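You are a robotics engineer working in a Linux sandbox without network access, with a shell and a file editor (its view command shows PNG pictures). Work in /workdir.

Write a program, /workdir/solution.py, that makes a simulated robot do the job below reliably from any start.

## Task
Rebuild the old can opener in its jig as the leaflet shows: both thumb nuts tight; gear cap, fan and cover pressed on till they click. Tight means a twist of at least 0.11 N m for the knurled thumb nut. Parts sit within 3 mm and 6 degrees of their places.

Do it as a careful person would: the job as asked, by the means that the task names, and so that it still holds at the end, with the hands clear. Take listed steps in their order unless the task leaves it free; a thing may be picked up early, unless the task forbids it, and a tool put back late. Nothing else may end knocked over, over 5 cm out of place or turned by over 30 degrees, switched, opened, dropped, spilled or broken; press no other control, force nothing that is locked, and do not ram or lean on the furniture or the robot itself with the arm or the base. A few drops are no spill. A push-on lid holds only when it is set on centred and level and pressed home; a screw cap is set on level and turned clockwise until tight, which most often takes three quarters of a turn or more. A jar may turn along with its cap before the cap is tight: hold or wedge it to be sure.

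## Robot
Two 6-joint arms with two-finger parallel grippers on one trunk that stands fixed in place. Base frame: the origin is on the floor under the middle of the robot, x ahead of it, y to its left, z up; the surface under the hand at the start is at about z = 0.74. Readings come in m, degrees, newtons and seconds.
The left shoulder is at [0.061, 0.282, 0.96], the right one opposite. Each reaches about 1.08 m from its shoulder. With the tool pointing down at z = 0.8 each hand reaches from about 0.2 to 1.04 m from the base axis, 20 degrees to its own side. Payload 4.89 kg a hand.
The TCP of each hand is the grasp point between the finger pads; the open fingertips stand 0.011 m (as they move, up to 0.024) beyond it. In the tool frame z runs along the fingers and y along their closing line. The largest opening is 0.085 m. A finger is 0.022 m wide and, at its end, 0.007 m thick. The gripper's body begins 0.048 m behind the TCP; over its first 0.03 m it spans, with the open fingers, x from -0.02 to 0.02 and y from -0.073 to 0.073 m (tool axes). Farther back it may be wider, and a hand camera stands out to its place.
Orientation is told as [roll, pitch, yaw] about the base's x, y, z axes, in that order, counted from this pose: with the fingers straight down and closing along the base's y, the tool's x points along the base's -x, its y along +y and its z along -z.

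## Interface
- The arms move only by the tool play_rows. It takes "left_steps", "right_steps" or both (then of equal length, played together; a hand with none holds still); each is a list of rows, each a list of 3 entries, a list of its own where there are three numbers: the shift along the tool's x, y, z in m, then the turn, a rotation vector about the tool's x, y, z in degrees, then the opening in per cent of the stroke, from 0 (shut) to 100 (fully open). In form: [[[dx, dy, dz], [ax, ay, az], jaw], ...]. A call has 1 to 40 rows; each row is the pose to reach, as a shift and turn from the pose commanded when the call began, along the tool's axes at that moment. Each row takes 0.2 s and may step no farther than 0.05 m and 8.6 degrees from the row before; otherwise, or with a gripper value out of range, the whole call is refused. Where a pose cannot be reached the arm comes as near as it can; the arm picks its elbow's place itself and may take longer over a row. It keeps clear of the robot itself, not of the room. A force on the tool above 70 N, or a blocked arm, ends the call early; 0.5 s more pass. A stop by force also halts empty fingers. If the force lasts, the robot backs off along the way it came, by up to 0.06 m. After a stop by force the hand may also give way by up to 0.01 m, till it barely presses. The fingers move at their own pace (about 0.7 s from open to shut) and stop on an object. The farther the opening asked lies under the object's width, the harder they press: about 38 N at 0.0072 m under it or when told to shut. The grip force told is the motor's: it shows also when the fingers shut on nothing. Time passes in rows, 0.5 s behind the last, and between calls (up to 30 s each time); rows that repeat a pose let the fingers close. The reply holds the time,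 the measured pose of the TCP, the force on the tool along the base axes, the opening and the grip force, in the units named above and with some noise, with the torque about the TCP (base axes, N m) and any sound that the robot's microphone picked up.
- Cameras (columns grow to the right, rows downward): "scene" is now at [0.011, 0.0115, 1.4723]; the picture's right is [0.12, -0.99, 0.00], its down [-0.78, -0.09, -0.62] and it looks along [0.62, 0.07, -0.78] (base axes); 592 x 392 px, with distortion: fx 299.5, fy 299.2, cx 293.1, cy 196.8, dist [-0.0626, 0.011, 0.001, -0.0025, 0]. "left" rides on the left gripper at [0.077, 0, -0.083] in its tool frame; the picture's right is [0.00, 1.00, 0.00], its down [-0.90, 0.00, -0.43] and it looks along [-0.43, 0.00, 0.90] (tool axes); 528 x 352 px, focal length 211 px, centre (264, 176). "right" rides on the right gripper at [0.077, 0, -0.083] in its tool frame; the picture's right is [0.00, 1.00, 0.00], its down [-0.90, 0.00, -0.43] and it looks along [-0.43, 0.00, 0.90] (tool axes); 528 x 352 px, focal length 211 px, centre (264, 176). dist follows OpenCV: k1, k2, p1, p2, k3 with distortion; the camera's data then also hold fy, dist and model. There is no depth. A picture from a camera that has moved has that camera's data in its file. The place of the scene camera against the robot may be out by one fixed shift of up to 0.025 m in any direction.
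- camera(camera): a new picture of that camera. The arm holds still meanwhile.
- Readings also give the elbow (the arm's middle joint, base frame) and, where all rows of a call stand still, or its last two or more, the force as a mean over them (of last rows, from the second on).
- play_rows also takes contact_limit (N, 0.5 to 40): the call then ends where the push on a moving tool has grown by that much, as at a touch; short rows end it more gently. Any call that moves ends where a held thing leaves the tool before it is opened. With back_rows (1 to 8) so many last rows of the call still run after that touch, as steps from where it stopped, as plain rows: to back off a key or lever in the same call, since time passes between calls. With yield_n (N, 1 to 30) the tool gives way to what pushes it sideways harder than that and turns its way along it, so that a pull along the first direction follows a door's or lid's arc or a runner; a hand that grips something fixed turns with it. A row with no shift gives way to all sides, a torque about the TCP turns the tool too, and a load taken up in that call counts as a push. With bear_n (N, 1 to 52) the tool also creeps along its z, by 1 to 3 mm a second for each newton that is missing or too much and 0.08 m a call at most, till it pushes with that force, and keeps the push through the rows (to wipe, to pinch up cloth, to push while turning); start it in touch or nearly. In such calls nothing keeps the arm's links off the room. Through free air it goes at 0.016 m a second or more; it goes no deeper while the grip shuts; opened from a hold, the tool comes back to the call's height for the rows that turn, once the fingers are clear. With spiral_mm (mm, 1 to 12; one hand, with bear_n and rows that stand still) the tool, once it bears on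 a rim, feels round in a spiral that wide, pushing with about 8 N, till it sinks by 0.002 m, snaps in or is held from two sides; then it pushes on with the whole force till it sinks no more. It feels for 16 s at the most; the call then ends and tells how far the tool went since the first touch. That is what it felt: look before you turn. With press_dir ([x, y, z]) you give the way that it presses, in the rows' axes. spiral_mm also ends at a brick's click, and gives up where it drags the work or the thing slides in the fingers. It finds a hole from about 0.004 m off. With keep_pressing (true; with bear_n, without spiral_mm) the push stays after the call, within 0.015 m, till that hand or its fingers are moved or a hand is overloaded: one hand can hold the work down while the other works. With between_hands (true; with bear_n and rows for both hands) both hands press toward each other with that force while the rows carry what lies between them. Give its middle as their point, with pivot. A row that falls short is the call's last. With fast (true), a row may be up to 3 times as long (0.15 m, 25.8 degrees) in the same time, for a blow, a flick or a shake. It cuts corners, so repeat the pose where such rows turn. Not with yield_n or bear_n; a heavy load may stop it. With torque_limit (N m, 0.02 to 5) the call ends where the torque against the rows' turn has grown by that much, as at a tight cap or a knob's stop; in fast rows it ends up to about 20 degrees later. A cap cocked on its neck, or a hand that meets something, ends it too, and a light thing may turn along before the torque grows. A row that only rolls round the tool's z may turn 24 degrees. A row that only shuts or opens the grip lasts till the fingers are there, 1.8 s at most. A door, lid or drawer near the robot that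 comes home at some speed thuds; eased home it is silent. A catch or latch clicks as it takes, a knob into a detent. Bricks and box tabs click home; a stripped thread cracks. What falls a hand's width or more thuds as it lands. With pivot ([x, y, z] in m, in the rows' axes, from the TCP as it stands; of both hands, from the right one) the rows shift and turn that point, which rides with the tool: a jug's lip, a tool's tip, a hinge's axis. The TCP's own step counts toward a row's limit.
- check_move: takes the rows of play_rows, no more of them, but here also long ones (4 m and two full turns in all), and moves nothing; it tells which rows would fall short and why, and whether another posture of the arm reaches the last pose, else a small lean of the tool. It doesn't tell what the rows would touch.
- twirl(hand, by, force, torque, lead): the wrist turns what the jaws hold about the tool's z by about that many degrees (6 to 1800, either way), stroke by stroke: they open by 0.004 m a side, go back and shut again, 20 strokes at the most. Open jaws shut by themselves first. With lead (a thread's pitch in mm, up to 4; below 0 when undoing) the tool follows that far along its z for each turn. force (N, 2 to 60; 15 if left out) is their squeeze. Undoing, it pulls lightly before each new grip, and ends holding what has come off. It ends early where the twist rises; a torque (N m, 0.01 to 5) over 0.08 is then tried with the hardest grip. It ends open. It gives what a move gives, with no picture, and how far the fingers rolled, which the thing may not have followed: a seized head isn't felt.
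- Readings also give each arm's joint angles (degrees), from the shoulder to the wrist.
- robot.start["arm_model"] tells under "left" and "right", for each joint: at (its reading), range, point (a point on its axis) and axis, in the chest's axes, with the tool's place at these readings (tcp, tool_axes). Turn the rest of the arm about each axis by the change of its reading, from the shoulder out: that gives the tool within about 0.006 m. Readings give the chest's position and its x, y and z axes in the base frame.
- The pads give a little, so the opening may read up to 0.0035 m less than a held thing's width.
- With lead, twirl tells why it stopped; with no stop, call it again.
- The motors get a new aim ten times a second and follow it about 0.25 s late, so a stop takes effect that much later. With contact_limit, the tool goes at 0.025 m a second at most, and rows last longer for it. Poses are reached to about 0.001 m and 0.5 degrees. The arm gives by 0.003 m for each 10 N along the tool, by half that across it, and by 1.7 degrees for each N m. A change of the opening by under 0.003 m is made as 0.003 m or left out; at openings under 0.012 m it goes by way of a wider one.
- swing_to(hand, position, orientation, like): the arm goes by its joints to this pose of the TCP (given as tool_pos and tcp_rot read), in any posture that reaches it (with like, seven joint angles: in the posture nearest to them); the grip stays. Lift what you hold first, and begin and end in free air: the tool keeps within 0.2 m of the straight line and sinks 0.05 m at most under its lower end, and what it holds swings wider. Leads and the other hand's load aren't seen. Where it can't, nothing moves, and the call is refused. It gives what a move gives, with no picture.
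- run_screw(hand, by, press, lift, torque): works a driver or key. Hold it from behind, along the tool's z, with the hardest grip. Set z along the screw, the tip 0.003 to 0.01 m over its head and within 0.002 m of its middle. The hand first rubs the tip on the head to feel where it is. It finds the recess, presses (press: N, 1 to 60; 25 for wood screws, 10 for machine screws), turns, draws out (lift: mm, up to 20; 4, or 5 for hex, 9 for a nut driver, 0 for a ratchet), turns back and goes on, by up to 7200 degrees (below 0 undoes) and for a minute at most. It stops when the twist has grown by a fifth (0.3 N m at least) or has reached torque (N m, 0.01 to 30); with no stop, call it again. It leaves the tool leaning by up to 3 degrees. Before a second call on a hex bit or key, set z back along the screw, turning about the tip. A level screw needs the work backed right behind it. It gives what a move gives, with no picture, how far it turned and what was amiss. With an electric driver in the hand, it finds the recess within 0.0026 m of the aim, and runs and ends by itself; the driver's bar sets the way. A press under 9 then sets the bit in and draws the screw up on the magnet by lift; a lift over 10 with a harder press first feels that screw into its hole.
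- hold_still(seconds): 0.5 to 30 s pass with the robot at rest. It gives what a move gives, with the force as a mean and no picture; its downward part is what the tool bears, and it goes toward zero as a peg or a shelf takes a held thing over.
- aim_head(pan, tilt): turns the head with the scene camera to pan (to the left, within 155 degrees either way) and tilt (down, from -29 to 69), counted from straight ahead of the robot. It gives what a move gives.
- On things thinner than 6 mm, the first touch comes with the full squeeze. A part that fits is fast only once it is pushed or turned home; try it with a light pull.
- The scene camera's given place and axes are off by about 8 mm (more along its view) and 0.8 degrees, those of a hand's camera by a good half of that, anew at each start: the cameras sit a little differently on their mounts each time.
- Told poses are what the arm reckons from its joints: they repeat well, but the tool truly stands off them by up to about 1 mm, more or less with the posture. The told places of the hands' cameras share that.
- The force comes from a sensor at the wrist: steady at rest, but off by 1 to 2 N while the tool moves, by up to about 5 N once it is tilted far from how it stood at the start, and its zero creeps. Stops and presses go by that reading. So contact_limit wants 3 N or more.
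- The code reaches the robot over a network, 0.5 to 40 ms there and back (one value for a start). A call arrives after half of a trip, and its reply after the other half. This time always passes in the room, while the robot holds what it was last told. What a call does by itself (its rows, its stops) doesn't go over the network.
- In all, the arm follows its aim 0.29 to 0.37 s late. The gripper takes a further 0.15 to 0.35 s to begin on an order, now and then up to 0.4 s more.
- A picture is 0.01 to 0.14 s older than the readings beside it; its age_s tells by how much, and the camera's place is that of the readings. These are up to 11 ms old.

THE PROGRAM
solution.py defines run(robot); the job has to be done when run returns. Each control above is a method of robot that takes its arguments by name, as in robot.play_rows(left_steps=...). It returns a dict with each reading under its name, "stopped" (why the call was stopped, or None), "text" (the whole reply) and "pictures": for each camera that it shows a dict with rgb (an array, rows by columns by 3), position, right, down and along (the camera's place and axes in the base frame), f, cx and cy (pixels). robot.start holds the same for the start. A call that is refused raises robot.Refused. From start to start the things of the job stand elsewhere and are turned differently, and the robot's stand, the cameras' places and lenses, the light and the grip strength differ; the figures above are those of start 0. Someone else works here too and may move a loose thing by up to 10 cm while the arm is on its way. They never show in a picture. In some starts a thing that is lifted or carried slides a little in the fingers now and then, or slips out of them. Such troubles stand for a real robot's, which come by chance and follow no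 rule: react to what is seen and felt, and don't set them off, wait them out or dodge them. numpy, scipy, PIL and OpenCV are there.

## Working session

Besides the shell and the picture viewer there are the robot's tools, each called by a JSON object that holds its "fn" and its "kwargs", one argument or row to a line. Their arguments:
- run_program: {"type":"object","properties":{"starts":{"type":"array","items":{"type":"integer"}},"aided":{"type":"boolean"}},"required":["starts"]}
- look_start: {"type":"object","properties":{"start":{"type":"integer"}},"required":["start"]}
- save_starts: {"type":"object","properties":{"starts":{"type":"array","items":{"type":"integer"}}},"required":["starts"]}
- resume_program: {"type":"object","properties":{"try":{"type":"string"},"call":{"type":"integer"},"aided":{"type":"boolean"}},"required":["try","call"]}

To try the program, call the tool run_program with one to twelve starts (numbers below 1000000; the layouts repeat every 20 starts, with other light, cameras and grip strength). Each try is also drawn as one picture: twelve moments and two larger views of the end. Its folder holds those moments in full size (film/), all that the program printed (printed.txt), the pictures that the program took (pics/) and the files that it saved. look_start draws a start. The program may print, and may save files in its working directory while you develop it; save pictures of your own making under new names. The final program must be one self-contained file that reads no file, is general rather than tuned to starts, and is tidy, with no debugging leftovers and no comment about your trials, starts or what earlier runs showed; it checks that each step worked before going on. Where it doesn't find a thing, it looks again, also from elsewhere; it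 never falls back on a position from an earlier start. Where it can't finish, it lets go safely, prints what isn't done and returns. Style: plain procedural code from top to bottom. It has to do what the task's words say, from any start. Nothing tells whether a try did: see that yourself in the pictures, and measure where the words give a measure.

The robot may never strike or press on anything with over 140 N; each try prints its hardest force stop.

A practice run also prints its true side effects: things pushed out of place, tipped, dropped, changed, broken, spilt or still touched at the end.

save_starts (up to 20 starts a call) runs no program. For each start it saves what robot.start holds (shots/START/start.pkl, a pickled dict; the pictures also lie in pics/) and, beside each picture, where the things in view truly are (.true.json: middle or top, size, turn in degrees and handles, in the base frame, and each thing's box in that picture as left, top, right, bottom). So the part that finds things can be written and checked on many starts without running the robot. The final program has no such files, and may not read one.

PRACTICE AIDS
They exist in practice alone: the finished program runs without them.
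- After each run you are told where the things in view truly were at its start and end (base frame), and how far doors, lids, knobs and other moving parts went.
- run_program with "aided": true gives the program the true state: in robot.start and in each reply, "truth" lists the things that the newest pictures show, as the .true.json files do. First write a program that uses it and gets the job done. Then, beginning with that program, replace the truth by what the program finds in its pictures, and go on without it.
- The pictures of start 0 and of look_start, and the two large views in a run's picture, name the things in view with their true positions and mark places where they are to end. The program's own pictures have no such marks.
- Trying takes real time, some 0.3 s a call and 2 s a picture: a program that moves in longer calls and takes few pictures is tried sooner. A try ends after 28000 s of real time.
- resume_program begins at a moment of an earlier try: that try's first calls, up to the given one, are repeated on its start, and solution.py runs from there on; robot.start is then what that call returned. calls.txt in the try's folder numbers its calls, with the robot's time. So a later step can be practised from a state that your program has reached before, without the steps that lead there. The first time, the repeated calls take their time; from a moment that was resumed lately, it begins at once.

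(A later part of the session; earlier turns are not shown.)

{"fn": "run_program", "kwargs": {
  "starts": [1,3,4,9,14,15,16,17],
  "aided": true
}}

```text
start 1: the program crashed; ended at 390 s after 253 calls; force stops 0; side effects: none; picture: runs/018_start1/film.png
truly, at the start (base frame, m): bronze bush middle [0.369, 0.257, 0.747], turned -69.0 degrees; bronze bush middle [0.726, 0.163, 0.747], turned -37.0 degrees; thick drive shaft middle [0.597, 0.395, 0.766], turned -105.0 degrees; large drive gear middle [0.466, 0.239, 0.749], turned 156.0 degrees; red idler gear middle [0.461, 0.491, 0.753], turned -15.0 degrees; motor rotor middle [0.75, 0.381, 0.782], turned 29.0 degrees; brass spacer middle [0.629, -0.106, 0.75], turned 129.0 degrees; brass spacer middle [0.666, -0.298, 0.75], turned -63.0 degrees; motor stator middle [0.475, -0.19, 0.755], turned -2.0 degrees; bearing bridge middle [0.467, 0.085, 0.744], turned 171.0 degrees; micro switch block middle [0.537, -0.117, 0.751], turned -1.0 degrees; iron foot weight middle [0.719, -0.075, 0.756], turned 124.0 degrees; gear retaining cap middle [0.34, 0.311, 0.745], turned 45.0 degrees; knurled thumb nut middle [0.631, -0.191, 0.745], turned -127.0 degrees; knurled thumb nut middle [0.774, -0.195, 0.745], turned 9.0 degrees; blue cooling fan middle [0.735, -0.002, 0.746], turned 175.0 degrees
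truly, at the end (base frame, m): bronze bush middle [0.609, 0.1, 0.764], turned 104.0 degrees; thin idler pin middle [0.61, 0.133, 0.779], turned -105.0 degrees; large drive gear middle [0.611, 0.172, 0.781], turned 156.0 degrees; red idler gear middle [0.61, 0.133, 0.784], turned -15.0 degrees; motor rotor middle [0.609, 0.1, 0.798], turned 29.0 degrees; brass spacer middle [0.64, 0.1, 0.784], turned 137.0 degrees; motor stator middle [0.61, 0.083, 0.809], turned -91.0 degrees; bearing bridge middle [0.609, 0.1, 0.818], turned -90.0 degrees; micro switch block middle [0.537, -0.117, 0.751], turned -1.0 degrees; iron foot weight middle [0.719, -0.075, 0.756], turned 124.0 degrees; gear retaining cap middle [0.611, 0.172, 0.799], turned 45.0 degrees; knurled thumb nut middle [0.64, 0.1, 0.832], turned -128.0 degrees; knurled thumb nut middle [0.774, -0.195, 0.745], turned 9.0 degrees; blue cooling fan middle [0.735, -0.002, 0.746], turned 175.0 degrees; can opener cover middle [0.884, 0.238, 0.787], turned 1.0 degrees; can opener shell middle [0.61, 0.107, 0.794], turned -90.0 degrees
Traceback (most recent call last):
  File "solution.py", line 622, in run
    try: rest(robot,L,R,things,i)
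         ~~~~^^^^^^^^^^^^^^^^^^^^
  File "solution.py", line 610, in rest
    if kind=='nut': screw(hand,H,x)
                    ~~~~~^^^^^^^^^^
  File "solution.py", line 585, in screw
    strokes(4 if k<4 else 2); st=hand['stopped']
    ~~~~~~~^^^^^^^^^^^^^^^^^
  File "solution.py", line 582, in strokes
    note(hand,hand['robot'].play_rows(**{hand['name']+'_steps':rows},fast=True)); hand['jaw']=23
              ~~~~~~~~~~~~~~~~~~~~~~~^^^^^^^^^^^^^^^^^^^^^^^^^^^^^^^^^^^^^^^^^^
  File "solution.py", line 440, in g
    r=f(**kw); s.n+=1
Refused: row 6 steps farther than a row can; nothing moved

start 3: the program crashed; ended at 396 s after 264 calls; force stops 0; side effects: none; picture: runs/018_start3/film.png
truly, at the start (base frame, m): bronze bush middle [0.521, -0.007, 0.747], turned -156.0 degrees; bronze bush middle [0.538, 0.09, 0.747], turned 46.0 degrees; thick drive shaft middle [0.653, 0.42, 0.766], turned -88.0 degrees; thin idler pin middle [0.655, 0.372, 0.767], turned -88.0 degrees; large drive gear middle [0.753, 0.316, 0.749], turned -94.0 degrees; red idler gear middle [0.605, 0.503, 0.753], turned 116.0 degrees; motor rotor middle [0.489, 0.34, 0.782], turned 47.0 degrees; brass spacer middle [0.605, -0.136, 0.75], turned 28.0 degrees; brass spacer middle [0.772, -0.054, 0.75], turned 19.0 degrees; motor stator middle [0.752, -0.197, 0.755], turned 108.0 degrees; bearing bridge middle [0.418, 0.062, 0.744], turned -167.0 degrees; micro switch block middle [0.512, -0.157, 0.751], turned 134.0 degrees; iron foot weight middle [0.842, 0.011, 0.756], turned 13.0 degrees; gear retaining cap middle [0.711, 0.486, 0.745], turned 97.0 degrees; knurled thumb nut middle [0.772, 0.074, 0.745], turned 173.0 degrees; knurled thumb nut middle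 [0.832, -0.139, 0.745], turned 55.0 degrees
truly, at the end (base frame, m): bronze bush middle [0.659, 0.1, 0.764], turned 46.0 degrees; thin idler pin middle [0.659, 0.133, 0.779], turned -87.0 degrees; large drive gear middle [0.658, 0.172, 0.781], turned -97.0 degrees; red idler gear middle [0.659, 0.132, 0.784], turned 116.0 degrees; motor rotor middle [0.659, 0.1, 0.798], turned 47.0 degrees; brass spacer middle [0.689, 0.099, 0.784], turned 26.0 degrees; brass spacer middle [0.629, 0.1, 0.784], turned 14.0 degrees; motor stator middle [0.659, 0.082, 0.809], turned -90.0 degrees; bearing bridge middle [0.659, 0.1, 0.818], turned -90.0 degrees; micro switch block middle [0.512, -0.157, 0.751], turned 134.0 degrees; iron foot weight middle [0.842, 0.011, 0.756], turned 13.0 degrees; gear retaining cap middle [0.658, 0.172, 0.799], turned 98.0 degrees; knurled thumb nut middle [0.689, 0.1, 0.832], turned 124.0 degrees; knurled thumb nut middle [0.832, -0.139, 0.745], turned 55.0 degrees; can opener cover middle [0.92, 0.333, 0.787], turned -107.0 degrees; can opener shell middle [0.659, 0.107, 0.794], turned -90.0 degrees
Traceback (most recent call last):
  File "solution.py", line 622, in run
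    try: rest(robot,L,R,things,i)
         ~~~~^^^^^^^^^^^^^^^^^^^^
  File "solution.py", line 610, in rest
    if kind=='nut': screw(hand,H,x)
                    ~~~~~^^^^^^^^^^
  File "solution.py", line 585, in screw
    strokes(4 if k<4 else 2); st=hand['stopped']
    ~~~~~~~^^^^^^^^^^^^^^^^^
  File "solution.py", line 582, in strokes
    note(hand,hand['robot'].play_rows(**{hand['name']+'_steps':rows},fast=True)); hand['jaw']=23
              ~~~~~~~~~~~~~~~~~~~~~~~^^^^^^^^^^^^^^^^^^^^^^^^^^^^^^^^^^^^^^^^^^
  File "solution.py", line 440, in g
    r=f(**kw); s.n+=1
Refused: row 6 steps farther than a row can; nothing moved

start 4: the program ran to its end; ended at 100 s after 72 calls; force stops 0; side effects: none; picture: runs/018_start4/film.png
truly, at the start (base frame, m): bronze bush middle [0.655, 0.387, 0.747], turned 6.0 degrees; bronze bush middle [0.722, 0.302, 0.747], turned 30.0 degrees; thick drive shaft middle [0.658, 0.3, 0.766], turned -91.0 degrees; thin idler pin middle [0.657, 0.252, 0.767], turned -91.0 degrees; large drive gear middle [0.743, 0.21, 0.749], turned -92.0 degrees; red idler gear middle [0.825, 0.002, 0.753], turned 109.0 degrees; motor rotor middle [0.833, -0.082, 0.782], turned 70.0 degrees; brass spacer middle [0.505, -0.299, 0.75], turned -118.0 degrees; brass spacer middle [0.704, -0.318, 0.75], turned 34.0 degrees; motor stator middle [0.457, -0.036, 0.755], turned -5.0 degrees; bearing bridge middle [0.788, -0.236, 0.744], turned -79.0 degrees; micro switch block middle [0.641, -0.451, 0.751], turned -83.0 degrees; iron foot weight middle [0.606, -0.209, 0.756], turned 120.0 degrees; gear retaining cap middle [0.458, 0.05, 0.745], turned 46.0 degrees; knurled thumb nut middle [0.774, -0.309, 0.745], turned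 134.0 degrees; knurled thumb nut middle [0.472, -0.166, 0.745], turned -134.0 degrees
truly, at the end (base frame, m): bronze bush middle [0.66, 0.072, 0.764], turned 5.0 degrees; bronze bush middle [0.66, 0.0, 0.764], turned 30.0 degrees; thick drive shaft middle [0.659, 0.072, 0.778], turned -52.0 degrees; thin idler pin middle [0.656, 0.179, 0.763], turned 8.0 degrees; large drive gear middle [0.743, 0.21, 0.749], turned -92.0 degrees; red idler gear middle [0.825, 0.002, 0.753], turned 109.0 degrees; motor rotor middle [0.833, -0.082, 0.782], turned 70.0 degrees; brass spacer middle [0.505, -0.299, 0.75], turned -118.0 degrees; brass spacer middle [0.704, -0.318, 0.75], turned 34.0 degrees; motor stator middle [0.457, -0.036, 0.755], turned -5.0 degrees; bearing bridge middle [0.788, -0.236, 0.744], turned -79.0 degrees; micro switch block middle [0.641, -0.451, 0.751], turned -83.0 degrees; iron foot weight middle [0.606, -0.209, 0.756], turned 120.0 degrees; gear retaining cap middle [0.458, 0.05, 0.745], turned 46.0 degrees; knurled thumb nut middle [0.774, -0.309, 0.745], turned 134.0 degrees; knurled thumb nut middle [0.472, -0.166, 0.745], turned -134.0 degrees

start 9: the program crashed; ended at 385 s after 258 calls; force stops 0; side effects: none; picture: runs/018_start9/film.png
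truly, at the start (base frame, m): bronze bush middle [0.53, 0.192, 0.747], turned -70.0 degrees; bronze bush middle [0.544, 0.146, 0.747], turned 94.0 degrees; thick drive shaft middle [0.666, 0.407, 0.766], turned -99.0 degrees; thin idler pin middle [0.658, 0.36, 0.767], turned -99.0 degrees; large drive gear middle [0.672, 0.519, 0.749], turned -123.0 degrees; red idler gear middle [0.772, 0.276, 0.753], turned -2.0 degrees; motor rotor middle [0.584, 0.362, 0.782], turned -171.0 degrees; brass spacer middle [0.561, -0.247, 0.75], turned -35.0 degrees; motor stator middle [0.664, -0.112, 0.755], turned -111.0 degrees; bearing bridge middle [0.809, -0.183, 0.744], turned 160.0 degrees; micro switch block middle [0.455, 0.015, 0.751], turned -168.0 degrees; iron foot weight middle [0.81, 0.131, 0.756], turned 169.0 degrees; gear retaining cap middle [0.591, 0.428, 0.745], turned 57.0 degrees; knurled thumb nut middle [0.633, -0.219, 0.745], turned -76.0 degrees; knurled thumb nut middle [0.489, -0.274, 0.745], turned -4.0 degrees; blue cooling fan middle [0.781, -0.29, 0.746], turned -178.0 degrees
truly, at the end (base frame, m): bronze bush middle [0.661, 0.1, 0.764], turned 95.0 degrees; thin idler pin middle [0.661, 0.133, 0.779], turned -99.0 degrees; large drive gear middle [0.661, 0.172, 0.781], turned -124.0 degrees; red idler gear middle [0.661, 0.133, 0.784], turned -2.0 degrees; motor rotor middle [0.661, 0.1, 0.798], turned -171.0 degrees; brass spacer middle [0.631, 0.1, 0.784], turned 77.0 degrees; motor stator middle [0.661, 0.082, 0.809], turned -90.0 degrees; bearing bridge middle [0.66, 0.1, 0.818], turned -90.0 degrees; micro switch block middle [0.455, 0.015, 0.751], turned -168.0 degrees; iron foot weight middle [0.81, 0.131, 0.756], turned 169.0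 degrees; gear retaining cap middle [0.661, 0.172, 0.799], turned 16.0 degrees; knurled thumb nut middle [0.69, 0.1, 0.832], turned -76.0 degrees; can opener cover middle [0.924, 0.374, 0.787], turned 73.0 degrees; can opener shell middle [0.66, 0.107, 0.794], turned -90.0 degrees; shaft holder middle [0.658, 0.355, 0.75], turned -99.0 degrees; can opener leaflet middle [0.972, -0.058, 0.873], turned -89.0 degrees
Traceback (most recent call last):
  File "solution.py", line 622, in run
    try: rest(robot,L,R,things,i)
         ~~~~^^^^^^^^^^^^^^^^^^^^
  File "solution.py", line 610, in rest
    if kind=='nut': screw(hand,H,x)
                    ~~~~~^^^^^^^^^^
  File "solution.py", line 585, in screw
    strokes(4 if k<4 else 2); st=hand['stopped']
    ~~~~~~~^^^^^^^^^^^^^^^^^
  File "solution.py", line 582, in strokes
    note(hand,hand['robot'].play_rows(**{hand['name']+'_steps':rows},fast=True)); hand['jaw']=23
              ~~~~~~~~~~~~~~~~~~~~~~~^^^^^^^^^^^^^^^^^^^^^^^^^^^^^^^^^^^^^^^^^^
  File "solution.py", line 440, in g
    r=f(**kw); s.n+=1
Refused: row 6 steps farther than a row can; nothing moved

start 14: the program crashed; ended at 402 s after 262 calls; force stops 0; side effects: none; picture: runs/018_start14/film.png
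truly, at the start (base frame, m): bronze bush middle [0.483, 0.238, 0.747], turned 102.0 degrees; bronze bush middle [0.819, 0.037, 0.747], turned -92.0 degrees; thick drive shaft middle [0.632, 0.346, 0.766], turned -76.0 degrees; large drive gear middle [0.507, 0.039, 0.749], turned 89.0 degrees; red idler gear middle [0.499, 0.324, 0.753], turned -97.0 degrees; motor rotor middle [0.518, 0.161, 0.782], turned -107.0 degrees; brass spacer middle [0.688, -0.302, 0.75], turned -21.0 degrees; brass spacer middle [0.485, -0.068, 0.75], turned 145.0 degrees; motor stator middle [0.629, -0.143, 0.755], turned 126.0 degrees; bearing bridge middle [0.497, -0.324, 0.744], turned 62.0 degrees; micro switch block middle [0.772, -0.289, 0.751], turned -143.0 degrees; iron foot weight middle [0.776, -0.136, 0.756], turned 100.0 degrees; gear retaining cap middle [0.455, 0.439, 0.745], turned 60.0 degrees; knurled thumb nut middle [0.817, -0.305, 0.745], turned 87.0 degrees; knurled thumb nut middle [0.845, -0.132, 0.745], turned 47.0 degrees; blue cooling fan middle [0.444, -0.12, 0.746], turned -87.0 degrees
truly, at the end (base frame, m): bronze bush middle [0.66, 0.05, 0.764], turned -91.0 degrees; thin idler pin middle [0.66, 0.083, 0.779], turned -76.0 degrees; large drive gear middle [0.659, 0.122, 0.781], turned 89.0 degrees; red idler gear middle [0.66, 0.083, 0.784], turned -97.0 degrees; motor rotor middle [0.66, 0.05, 0.798], turned -107.0 degrees; motor stator middle [0.659, 0.032, 0.809], turned -89.0 degrees; bearing bridge middle [0.659, 0.05, 0.818], turned -90.0 degrees; micro switch block middle [0.772, -0.289, 0.751], turned -143.0 degrees; iron foot weight middle [0.776, -0.136, 0.756], turned 100.0 degrees; gear retaining cap middle [0.659, 0.122, 0.799],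 turned 61.0 degrees; knurled thumb nut middle [0.69, 0.05, 0.832], turned 86.0 degrees; knurled thumb nut middle [0.845, -0.132, 0.745], turned 47.0 degrees; blue cooling fan middle [0.444, -0.12, 0.746], turned -87.0 degrees; can opener cover middle [0.915, 0.315, 0.787], turned -158.0 degrees; can opener shell middle [0.66, 0.058, 0.794], turned -90.0 degrees; shaft holder middle [0.644, 0.296, 0.75], turned -76.0 degrees
Traceback (most recent call last):
  File "solution.py", line 622, in run
    try: rest(robot,L,R,things,i)
         ~~~~^^^^^^^^^^^^^^^^^^^^
  File "solution.py", line 610, in rest
    if kind=='nut': screw(hand,H,x)
                    ~~~~~^^^^^^^^^^
  File "solution.py", line 585, in screw
    strokes(4 if k<4 else 2); st=hand['stopped']
    ~~~~~~~^^^^^^^^^^^^^^^^^
  File "solution.py", line 582, in strokes
    note(hand,hand['robot'].play_rows(**{hand['name']+'_steps':rows},fast=True)); hand['jaw']=23
              ~~~~~~~~~~~~~~~~~~~~~~~^^^^^^^^^^^^^^^^^^^^^^^^^^^^^^^^^^^^^^^^^^
  File "solution.py", line 440, in g
    r=f(**kw); s.n+=1
Refused: row 6 steps farther than a row can; nothing moved

start 15: the program crashed; ended at 396 s after 255 calls; force stops 0; side effects: none; picture: runs/018_start15/film.png
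truly, at the start (base frame, m): bronze bush middle [0.468, 0.245, 0.747], turned 148.0 degrees; bronze bush middle [0.469, 0.293, 0.747], turned 10.0 degrees; thick drive shaft middle [0.655, 0.288, 0.766], turned -95.0 degrees; thin idler pin middle [0.651, 0.24, 0.767], turned -95.0 degrees; large drive gear middle [0.828, 0.038, 0.749], turned -86.0 degrees; red idler gear middle [0.751, 0.217, 0.753], turned 160.0 degrees; motor rotor middle [0.484, 0.047, 0.782], turned 56.0 degrees; brass spacer middle [0.766, 0.056, 0.75], turned 142.0 degrees; brass spacer middle [0.561, -0.122, 0.75], turned 176.0 degrees; motor stator middle [0.439, -0.071, 0.755], turned 54.0 degrees; bearing bridge middle [0.703, -0.208, 0.744], turned -16.0 degrees; micro switch block middle [0.601, -0.223, 0.751], turned -175.0 degrees; iron foot weight middle [0.811, -0.06, 0.756], turned -100.0 degrees; gear retaining cap middle [0.796, 0.31, 0.745], turned 92.0 degrees; knurled thumb nut middle [0.793, -0.406, 0.745], turned 79.0 degrees; knurled thumb nut middle [0.82, -0.261, 0.745], turned -70.0 degrees
truly, at the end (base frame, m): thin idler pin middle [0.66, 0.033, 0.779], turned -95.0 degrees; large drive gear middle [0.661, 0.073, 0.781], turned -85.0 degrees; red idler gear middle [0.66, 0.033, 0.784], turned 160.0 degrees; motor rotor middle [0.66, 0.0, 0.798], turned 56.0 degrees; brass spacer middle [0.69, 0.0, 0.784], turned -176.0 degrees; motor stator middle [0.66, -0.016, 0.809], turned -90.0 degrees; bearing bridge middle [0.66, 0.001, 0.818], turned -90.0 degrees; micro switch block middle [0.601, -0.223, 0.751], turned -175.0 degrees; iron foot weight middle [0.811, -0.06, 0.756], turned -100.0 degrees; gear retaining cap middle [0.661, 0.073, 0.799], turned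 82.0 degrees; knurled thumb nut middle [0.69, 0.0, 0.832], turned 78.0 degrees; knurled thumb nut middle [0.82, -0.261, 0.745], turned -70.0 degrees; blue cooling fan middle [0.511, -0.186, 0.746], turned -122.0 degrees; can opener cover middle [0.94, 0.233, 0.787], turned 107.0 degrees; can opener shell middle [0.66, 0.008, 0.794], turned -90.0 degrees; shaft holder middle [0.65, 0.236, 0.75], turned -95.0 degrees
Traceback (most recent call last):
  File "solution.py", line 622, in run
    try: rest(robot,L,R,things,i)
         ~~~~^^^^^^^^^^^^^^^^^^^^
  File "solution.py", line 610, in rest
    if kind=='nut': screw(hand,H,x)
                    ~~~~~^^^^^^^^^^
  File "solution.py", line 585, in screw
    strokes(4 if k<4 else 2); st=hand['stopped']
    ~~~~~~~^^^^^^^^^^^^^^^^^
  File "solution.py", line 582, in strokes
    note(hand,hand['robot'].play_rows(**{hand['name']+'_steps':rows},fast=True)); hand['jaw']=23
              ~~~~~~~~~~~~~~~~~~~~~~~^^^^^^^^^^^^^^^^^^^^^^^^^^^^^^^^^^^^^^^^^^
  File "solution.py", line 440, in g
    r=f(**kw); s.n+=1
Refused: row 6 steps farther than a row can; nothing moved

start 16: the program ran to its end; ended at 48 s after 34 calls; force stops 0; side effects: none; picture: runs/018_start16/film.png
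truly, at the start (base frame, m): bronze bush middle [0.533, 0.236, 0.747], turned -68.0 degrees; bronze bush middle [0.47, 0.395, 0.747], turned 168.0 degrees; thick drive shaft middle [0.633, 0.353, 0.766], turned -89.0 degrees; large drive gear middle [0.356, 0.15, 0.749], turned -99.0 degrees; red idler gear middle [0.544, 0.331, 0.753], turned -33.0 degrees; motor rotor middle [0.769, 0.014, 0.782], turned 122.0 degrees; brass spacer middle [0.615, -0.15, 0.75], turned 130.0 degrees; brass spacer middle [0.589, -0.247, 0.75], turned 148.0 degrees; motor stator middle [0.418, -0.173, 0.755], turned -171.0 degrees; bearing bridge middle [0.513, -0.266, 0.744], turned -101.0 degrees; micro switch block middle [0.655, -0.26, 0.751], turned -61.0 degrees; iron foot weight middle [0.543, -0.151, 0.756], turned -174.0 degrees; gear retaining cap middle [0.437, 0.068, 0.745], turned 80.0 degrees; knurled thumb nut middle [0.738, -0.137, 0.745], turned -75.0 degrees; knurled thumb nut middle [0.481, 0.044, 0.745], turned -1.0 degrees; blue cooling fan middle [0.737, -0.25, 0.746], turned -30.0 degrees
truly, at the end (base frame, m): bronze bush middle [0.609, 0.122, 0.764], turned -17.0 degrees; bronze bush middle [0.489, 0.373, 0.747], turned -101.0 degrees; thick drive shaft middle [0.633, 0.353, 0.766], turned -89.0 degrees; thin idler pin middle [0.634, 0.305, 0.767], turned -89.0 degrees; large drive gear middle [0.356, 0.15, 0.749], turned -99.0 degrees; red idler gear middle [0.544, 0.331, 0.753], turned -33.0 degrees; motor rotor middle [0.769, 0.014, 0.782], turned 122.0 degrees; brass spacer middle [0.615, -0.15, 0.75], turned 130.0 degrees; brass spacer middle [0.589, -0.247, 0.75], turned 148.0 degrees; motor stator middle [0.418, -0.173, 0.755], turned -171.0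 degrees; bearing bridge middle [0.513, -0.266, 0.744], turned -101.0 degrees; micro switch block middle [0.655, -0.26, 0.751], turned -61.0 degrees; iron foot weight middle [0.543, -0.151, 0.756], turned -174.0 degrees; gear retaining cap middle [0.437, 0.068, 0.745], turned 80.0 degrees; knurled thumb nut middle [0.738, -0.137, 0.745], turned -75.0 degrees; knurled thumb nut middle [0.481, 0.044, 0.745], turned -1.0 degrees

start 17: the program crashed; ended at 387 s after 251 calls; force stops 0; side effects: none; picture: runs/018_start17/film.png
truly, at the start (base frame, m): bronze bush middle [0.564, 0.369, 0.747], turned -56.0 degrees; bronze bush middle [0.499, 0.048, 0.747], turned -119.0 degrees; thick drive shaft middle [0.608, 0.299, 0.766], turned -84.0 degrees; thin idler pin middle [0.614, 0.252, 0.767], turned -84.0 degrees; large drive gear middle [0.452, 0.215, 0.749], turned -94.0 degrees; red idler gear middle [0.635, 0.399, 0.753], turned -49.0 degrees; motor rotor middle [0.446, 0.148, 0.782], turned -164.0 degrees; brass spacer middle [0.61, -0.38, 0.75], turned -128.0 degrees; brass spacer middle [0.793, -0.143, 0.75], turned 113.0 degrees; motor stator middle [0.584, -0.264, 0.755], turned 135.0 degrees; bearing bridge middle [0.398, -0.009, 0.744], turned 162.0 degrees; micro switch block middle [0.766, -0.319, 0.751], turned 30.0 degrees; iron foot weight middle [0.78, 0.125, 0.756], turned 52.0 degrees; gear retaining cap middle [0.476, -0.097, 0.745], turned -170.0 degrees; knurled thumb nut middle [0.506, -0.144, 0.745], turned -121.0 degrees; knurled thumb nut middle [0.787, -0.081, 0.745], turned -23.0 degrees
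truly, at the end (base frame, m): thin idler pin middle [0.609, 0.033, 0.779], turned -84.0 degrees; large drive gear middle [0.61, 0.072, 0.781], turned -134.0 degrees; red idler gear middle [0.61, 0.033, 0.784], turned -49.0 degrees; motor rotor middle [0.609, 0.0, 0.798], turned -164.0 degrees; motor stator middle [0.609, -0.018, 0.809], turned -90.0 degrees; bearing bridge middle [0.609, 0.0, 0.818], turned -90.0 degrees; micro switch block middle [0.766, -0.319, 0.751], turned 30.0 degrees; iron foot weight middle [0.78, 0.125, 0.756], turned 52.0 degrees; gear retaining cap middle [0.61, 0.073, 0.799], turned -170.0 degrees; knurled thumb nut middle [0.639, 0.0, 0.832], turned -132.0 degrees; knurled thumb nut middle [0.787, -0.081, 0.745], turned -23.0 degrees; blue cooling fan middle [0.461, -0.239, 0.746], turned -14.0 degrees; can opener cover middle [0.879, 0.316, 0.787], turned -33.0 degrees; can opener shell middle [0.609, 0.007, 0.794], turned -90.0 degrees; shaft holder middle [0.614, 0.248, 0.75], turned -84.0 degrees; can opener leaflet middle [0.929, -0.16, 0.873], turned -90.0 degrees
Traceback (most recent call last):
  File "solution.py", line 622, in run
    try: rest(robot,L,R,things,i)
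         ~~~~^^^^^^^^^^^^^^^^^^^^
  File "solution.py", line 610, in rest
    if kind=='nut': screw(hand,H,x)
                    ~~~~~^^^^^^^^^^
  File "solution.py", line 585, in screw
    strokes(4 if k<4 else 2); st=hand['stopped']
    ~~~~~~~^^^^^^^^^^^^^^^^^
  File "solution.py", line 582, in strokes
    note(hand,hand['robot'].play_rows(**{hand['name']+'_steps':rows},fast=True)); hand['jaw']=23
              ~~~~~~~~~~~~~~~~~~~~~~~^^^^^^^^^^^^^^^^^^^^^^^^^^^^^^^^^^^^^^^^^^
  File "solution.py", line 440, in g
    r=f(**kw); s.n+=1
Refused: row 6 steps farther than a row can; nothing moved
```

```bash
cd /workdir; ls; wc -l src/* dev/*
```

```text
ba0.py
cal0.npy
cals.pkl
cals_told.pkl
cals_tool.pkl
core.py
dev
dl.py
eng.py
fitb.py
fitbase.py
fitparts.py
geo.py
lib0.py
mk.py
mkthings.py
o1
o2
pics
runs
shots
show.sh
solution.py
src
start0
t1.py
t2.py
tcal.py
things.pkl
v
   17 src/10_head.py
   43 src/20_shapes.py
  100 src/30_geom.py
   34 src/35_room.py
   59 src/40_arm.py
  139 src/50_eye.py
   37 src/55_cal.py
   28 dev/collect.py
   15 dev/e1.py
  160 dev/e2.py
    4 dev/r1.py
   26 dev/util.py
  662 total
```

```bash
cd /workdir; cat src/10_head* src/20_shapes.py src/30_geom.py src/35_room.py
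```

```text
"""Rebuilds the old can opener in its jig, in the order of the leaflet.

Lengths are in millimetres and angles in degrees. A pose is a 4 x 4 matrix. Every part is described as a few
upright cylinders and boxes; these shapes serve to find it in the pictures, to measure it and to keep clear of it.
"""
import math

import cv2
import numpy as np
from scipy.optimize import least_squares
from scipy.spatial.transform import Rotation

TABLE = 740.0
DOWN = np.diag([-1.0, 1.0, -1.0, 1.0])
STROKE = 85.0


# ---------------------------------------------------------------- shapes

def cyl(r, z0, z1, colour, x=0.0, y=0.0, bore=0.0):
    return dict(round=True, x=x, y=y, a=r, b=r, z0=z0, z1=z1, hole=bore, colour=colour)


def box(a, b, z0, z1, colour, x=0.0, y=0.0, wall=0.0):
    """A box of half sizes a and b; with a wall it is an open frame."""
    return dict(round=False, x=x, y=y, a=a, b=b, z0=z0, z1=z1, hole=wall, colour=colour)


HOUSING = [
    cyl(10.75, 17, 24.2, "cream", y=72, bore=6.2), cyl(10.75, 17, 24.2, "cream", bore=6.2),
    cyl(6.8, 17, 31.7, "cream", y=33, bore=3.15),
    cyl(6.5, 17, 35, "cream", x=30), cyl(6.5, 17, 35, "cream", x=-30),
    cyl(2.5, 35, 95.7, "steel", x=30), cyl(2.5, 35, 95.7, "steel", x=-30),
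    box(15.9, 2.95, 17, 54.9, "cream", y=-39),
    box(17.65, 8.75, 17, 24.7, "cream", y=-70, wall=3.1), box(41.7, 13.65, 17, 26.8, "cream", y=-96.8, wall=3),
    box(49.5, 111.45, 36.8, 36.8, "cream"), box(55.9, 118.3, 30, 30, "cream")]

SHAPES = {
    "bush": [cyl(9, 7.3, 15, "bronze", bore=4.3), cyl(5.8, 0, 7.3, "bronze")],
    "shaft": [cyl(3.9, 0, 43.7, "steel")],
    "pin": [cyl(2.85, 0, 45.6, "black")],
    "gear": [cyl(31.7, 0, 8.4, "white"), cyl(7.5, 8.4, 17.8, "white", bore=4)],
    "cap": [cyl(7.8, 0, 9.7, "black")],
    "idler": [cyl(27.4, 12, 17.2, "red"), cyl(7.1, 17.2, 26, "red", bore=3.1), cyl(7.5, 0, 12, "red")],
    "rotor": [cyl(12.9, 38.8, 57, "steel"), cyl(4, 57, 84, "steel"), cyl(6.7, 18.6, 38.8, "steel"),
              cyl(4, 0, 18.6, "steel")],
    "spacer": [cyl(6, 0, 20, "brass", bore=2.8)],
    "stator": [box(19.5, 38, 0, 20, "grey"), box(15, 34, 0, 20, "grey", x=35), box(15, 19, 0, 29.5, "copper", x=38),
               cyl(14, 20, 20, "hole"), cyl(3, 20, 20, "hole", y=30), cyl(3, 20, 20, "hole", y=-30)],
    "bridge": [box(9, 38, 0, 8, "steel"), cyl(4.5, 8, 8, "hole"), cyl(3.05, 8, 8, "hole", y=30),
               cyl(3.05, 8, 8, "hole", y=-30)],
    "nut": [cyl(8.7, 0, 10, "brass", bore=2.9)],
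    "fan": [cyl(18.85, 0, 1.6, "blue"), cyl(7, 11, 12, "blue")],
    "switch": [box(5, 14, 0, 20, "black"), box(2, 3, 20, 23, "red")],
    "weight": [box(10, 38, 0, 32, "grey")],
    "cover": [box(117, 56, 0, 78, "cream"), box(38, 13.1, 92, 94.3, "cream")]
    + [box(1.65, 31.7, 78, 78, "hole", x=side * x) for side in (-1, 1) for x in range(60, 101, 10)],
    "holder": [box(71.7, 15.6, 0, 19.9, "wood"), cyl(3.4, 19.9, 19.9, "hole", x=48)]}


# ---------------------------------------------------------------- geometry

def pose(x=0.0, y=0.0, z=0.0, yaw=0.0):
    return shifted([x, y, z], [0, 0, yaw])


def shifted(shift, turn=(0, 0, 0)):
    T = np.eye(4)
    T[:3, :3] = Rotation.from_rotvec(turn, degrees=True).as_matrix()
    T[:3, 3] = shift
    return T


def inv(T):
    return np.linalg.inv(T)


def apply(T, points):
    return np.asarray(points, float) @ T[:3, :3].T + T[:3, 3]


def yaw_of(T):
    return math.degrees(math.atan2(-T[0, 1], T[1, 1]))


def turn_of(T):
    return Rotation.from_matrix(T[:3, :3]).as_rotvec(degrees=True)


def wrap(angle, period=360.0):
    return (angle + period / 2) % period - period / 2


def tip_depth(width):
    """How far the fingertips stand beyond the TCP; they swing on an arc as they shut."""
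    return math.sqrt(57.5 ** 2 - (width / 2 - 5.65) ** 2) - 33.0


def spread(half, step):
    n = int(np.clip(2 * half / step, 2, 30))
    return ((np.arange(n) + 0.5) / n * 2 - 1) * half


def edge_points(model, eye, step=2.0):
    """Points on the edges of a model as seen from eye, and the edges' directions there."""
    points, ways = [], []

    def add(x, y, z, way):
        p = np.stack(np.broadcast_arrays(x + s["x"], y + s["y"], z), -1)
        points.append(p)
        ways.append(np.broadcast_to(way, p.shape))

    for s in model:
        solid = bool(s["z1"] > s["z0"])
        z = (s["z0"] + s["z1"]) / 2 + spread((s["z1"] - s["z0"]) / 2, step)
        rims = [(0.0, s["z1"])] + [(0.0, s["z0"])] * solid
        if s["round"]:
            for inset, height in rims + [(s["a"] - s["hole"], s["z1"])] * bool(s["hole"]):
                r = s["a"] - inset
                t = np.linspace(0, 2 * np.pi, 4 * int(np.clip(1.6 * r / step, 4, 15)), endpoint=False)
                add(r * np.cos(t), r * np.sin(t), height, np.c_[-np.sin(t), np.cos(t), 0 * t])
            dx, dy = eye[0] - s["x"], eye[1] - s["y"]
            for side in (-1, 1) * solid:
                t = math.atan2(dy, dx) + side * math.acos(s["a"] / max(s["a"], math.hypot(dx, dy)))
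                add(s["a"] * math.cos(t), s["a"] * math.sin(t), z, [0, 0, 1.0])
        else:
            for inset, height in rims + [(s["hole"], s["z1"])] * bool(s["hole"]):
                a, b = s["a"] - inset, s["b"] - inset
                for side in (-1, 1):
                    add(spread(0.92 * a, step), side * b, height, [1.0, 0, 0])
                    add(side * a, spread(0.92 * b, step), height, [0, 1.0, 0])
            for i, j in [(-1, -1), (-1, 1), (1, -1), (1, 1)] * solid:
                add(i * s["a"], j * s["b"], z, [0, 0, 1.0])
    return np.vstack(points), np.vstack(ways)


def hidden(model, points, eye, skin=0.12):
    """Which of the points the model hides from eye."""
    d = eye - points
    d[abs(d) < 1e-9] = 1e-9
    out = np.zeros(len(points), bool)
    for s in model:
        if s["z1"] <= s["z0"]:
            continue
        q = points - [s["x"], s["y"], (s["z0"] + s["z1"]) / 2]
        half = np.array([s["a"], s["b"], (s["z1"] - s["z0"]) / 2]) - skin
        enter, leave = np.sort([(-half - q) / d, (half - q) / d], 0)
        t0, t1 = np.maximum(enter.max(1), 0), np.minimum(leave.min(1), 1)
        if s["round"]:
            a, b = (d[:, :2] ** 2).sum(1), (d[:, :2] * q[:, :2]).sum(1)
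            root = np.sqrt(np.maximum(b * b - a * ((q[:, :2] ** 2).sum(1) - half[0] ** 2), 0))
            t0, t1 = np.maximum(t0, (-b - root) / a), np.minimum(t1, (-b + root) / a)
        hit = t1 > t0
        if s["hole"] and not s["round"]:
            inner = half[:2] - s["hole"] + 2 * skin
            hit &= ~np.all([(abs(q + d * t[:, None])[:, :2] < inner).all(1) for t in (t0, t1)], 0)
        out |= hit
    return out


def gripper_points(width):
    """Points on the underside of the gripper and its camera, in the tool frame."""
    tip, inner = tip_depth(width), width / 2
    outline = [(inner, tip, 11), (inner + 7, tip, 11), (inner + 13.5, tip - 6, 11), (inner + 33, tip - 47, 14),
               (max(inner + 33, 68), -70, 14)]
    points = []
    for a, b in zip(outline, outline[1:]):
        for y, z, half in np.linspace(a, b, 5):
            points += [(x, side * y, z) for x in np.linspace(-half, half, 5) for side in (-1, 1)]
    points += [(x, side * (inner + y), tip - 44) for x in (-20, 20) for y in (0, 7, 14) for side in (-1, 1)]
    points += [(x, y, -48) for x in (-20, 0, 20) for y in range(-30, 31, 15)]
    points += [(x, y, -66) for x in range(-56, 105, 16) for y in range(-32, 33, 16)]
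    points += [(x, y, -130) for x in (-60, 0, 60, 104) for y in (-60, 0, 60)]
    return np.array(points, float)


def gap(points, things):
    """The least distance from the points to the things, each taken as solid down to the table."""
    least = np.full(points.shape[:-1], 99.0)
    for thing in things:
        p = apply(inv(thing["T"]), points)
        for s in thing["model"]:
            x, y = abs(p[..., 0] - s["x"]), abs(p[..., 1] - s["y"])
            if s["round"]:
                aside = np.hypot(x, y) - s["a"]
            else:
                x, y = x - s["a"], y - s["b"]
                aside = np.hypot(np.maximum(x, 0), np.maximum(y, 0)) + np.minimum(np.maximum(x, y), 0)
            above = p[..., 2] - s["z1"]
            outside = np.hypot(np.maximum(aside, 0), np.maximum(above, 0))
            least = np.minimum(least, outside + np.minimum(np.maximum(aside, above), 0))
    return least.min(-1)
```

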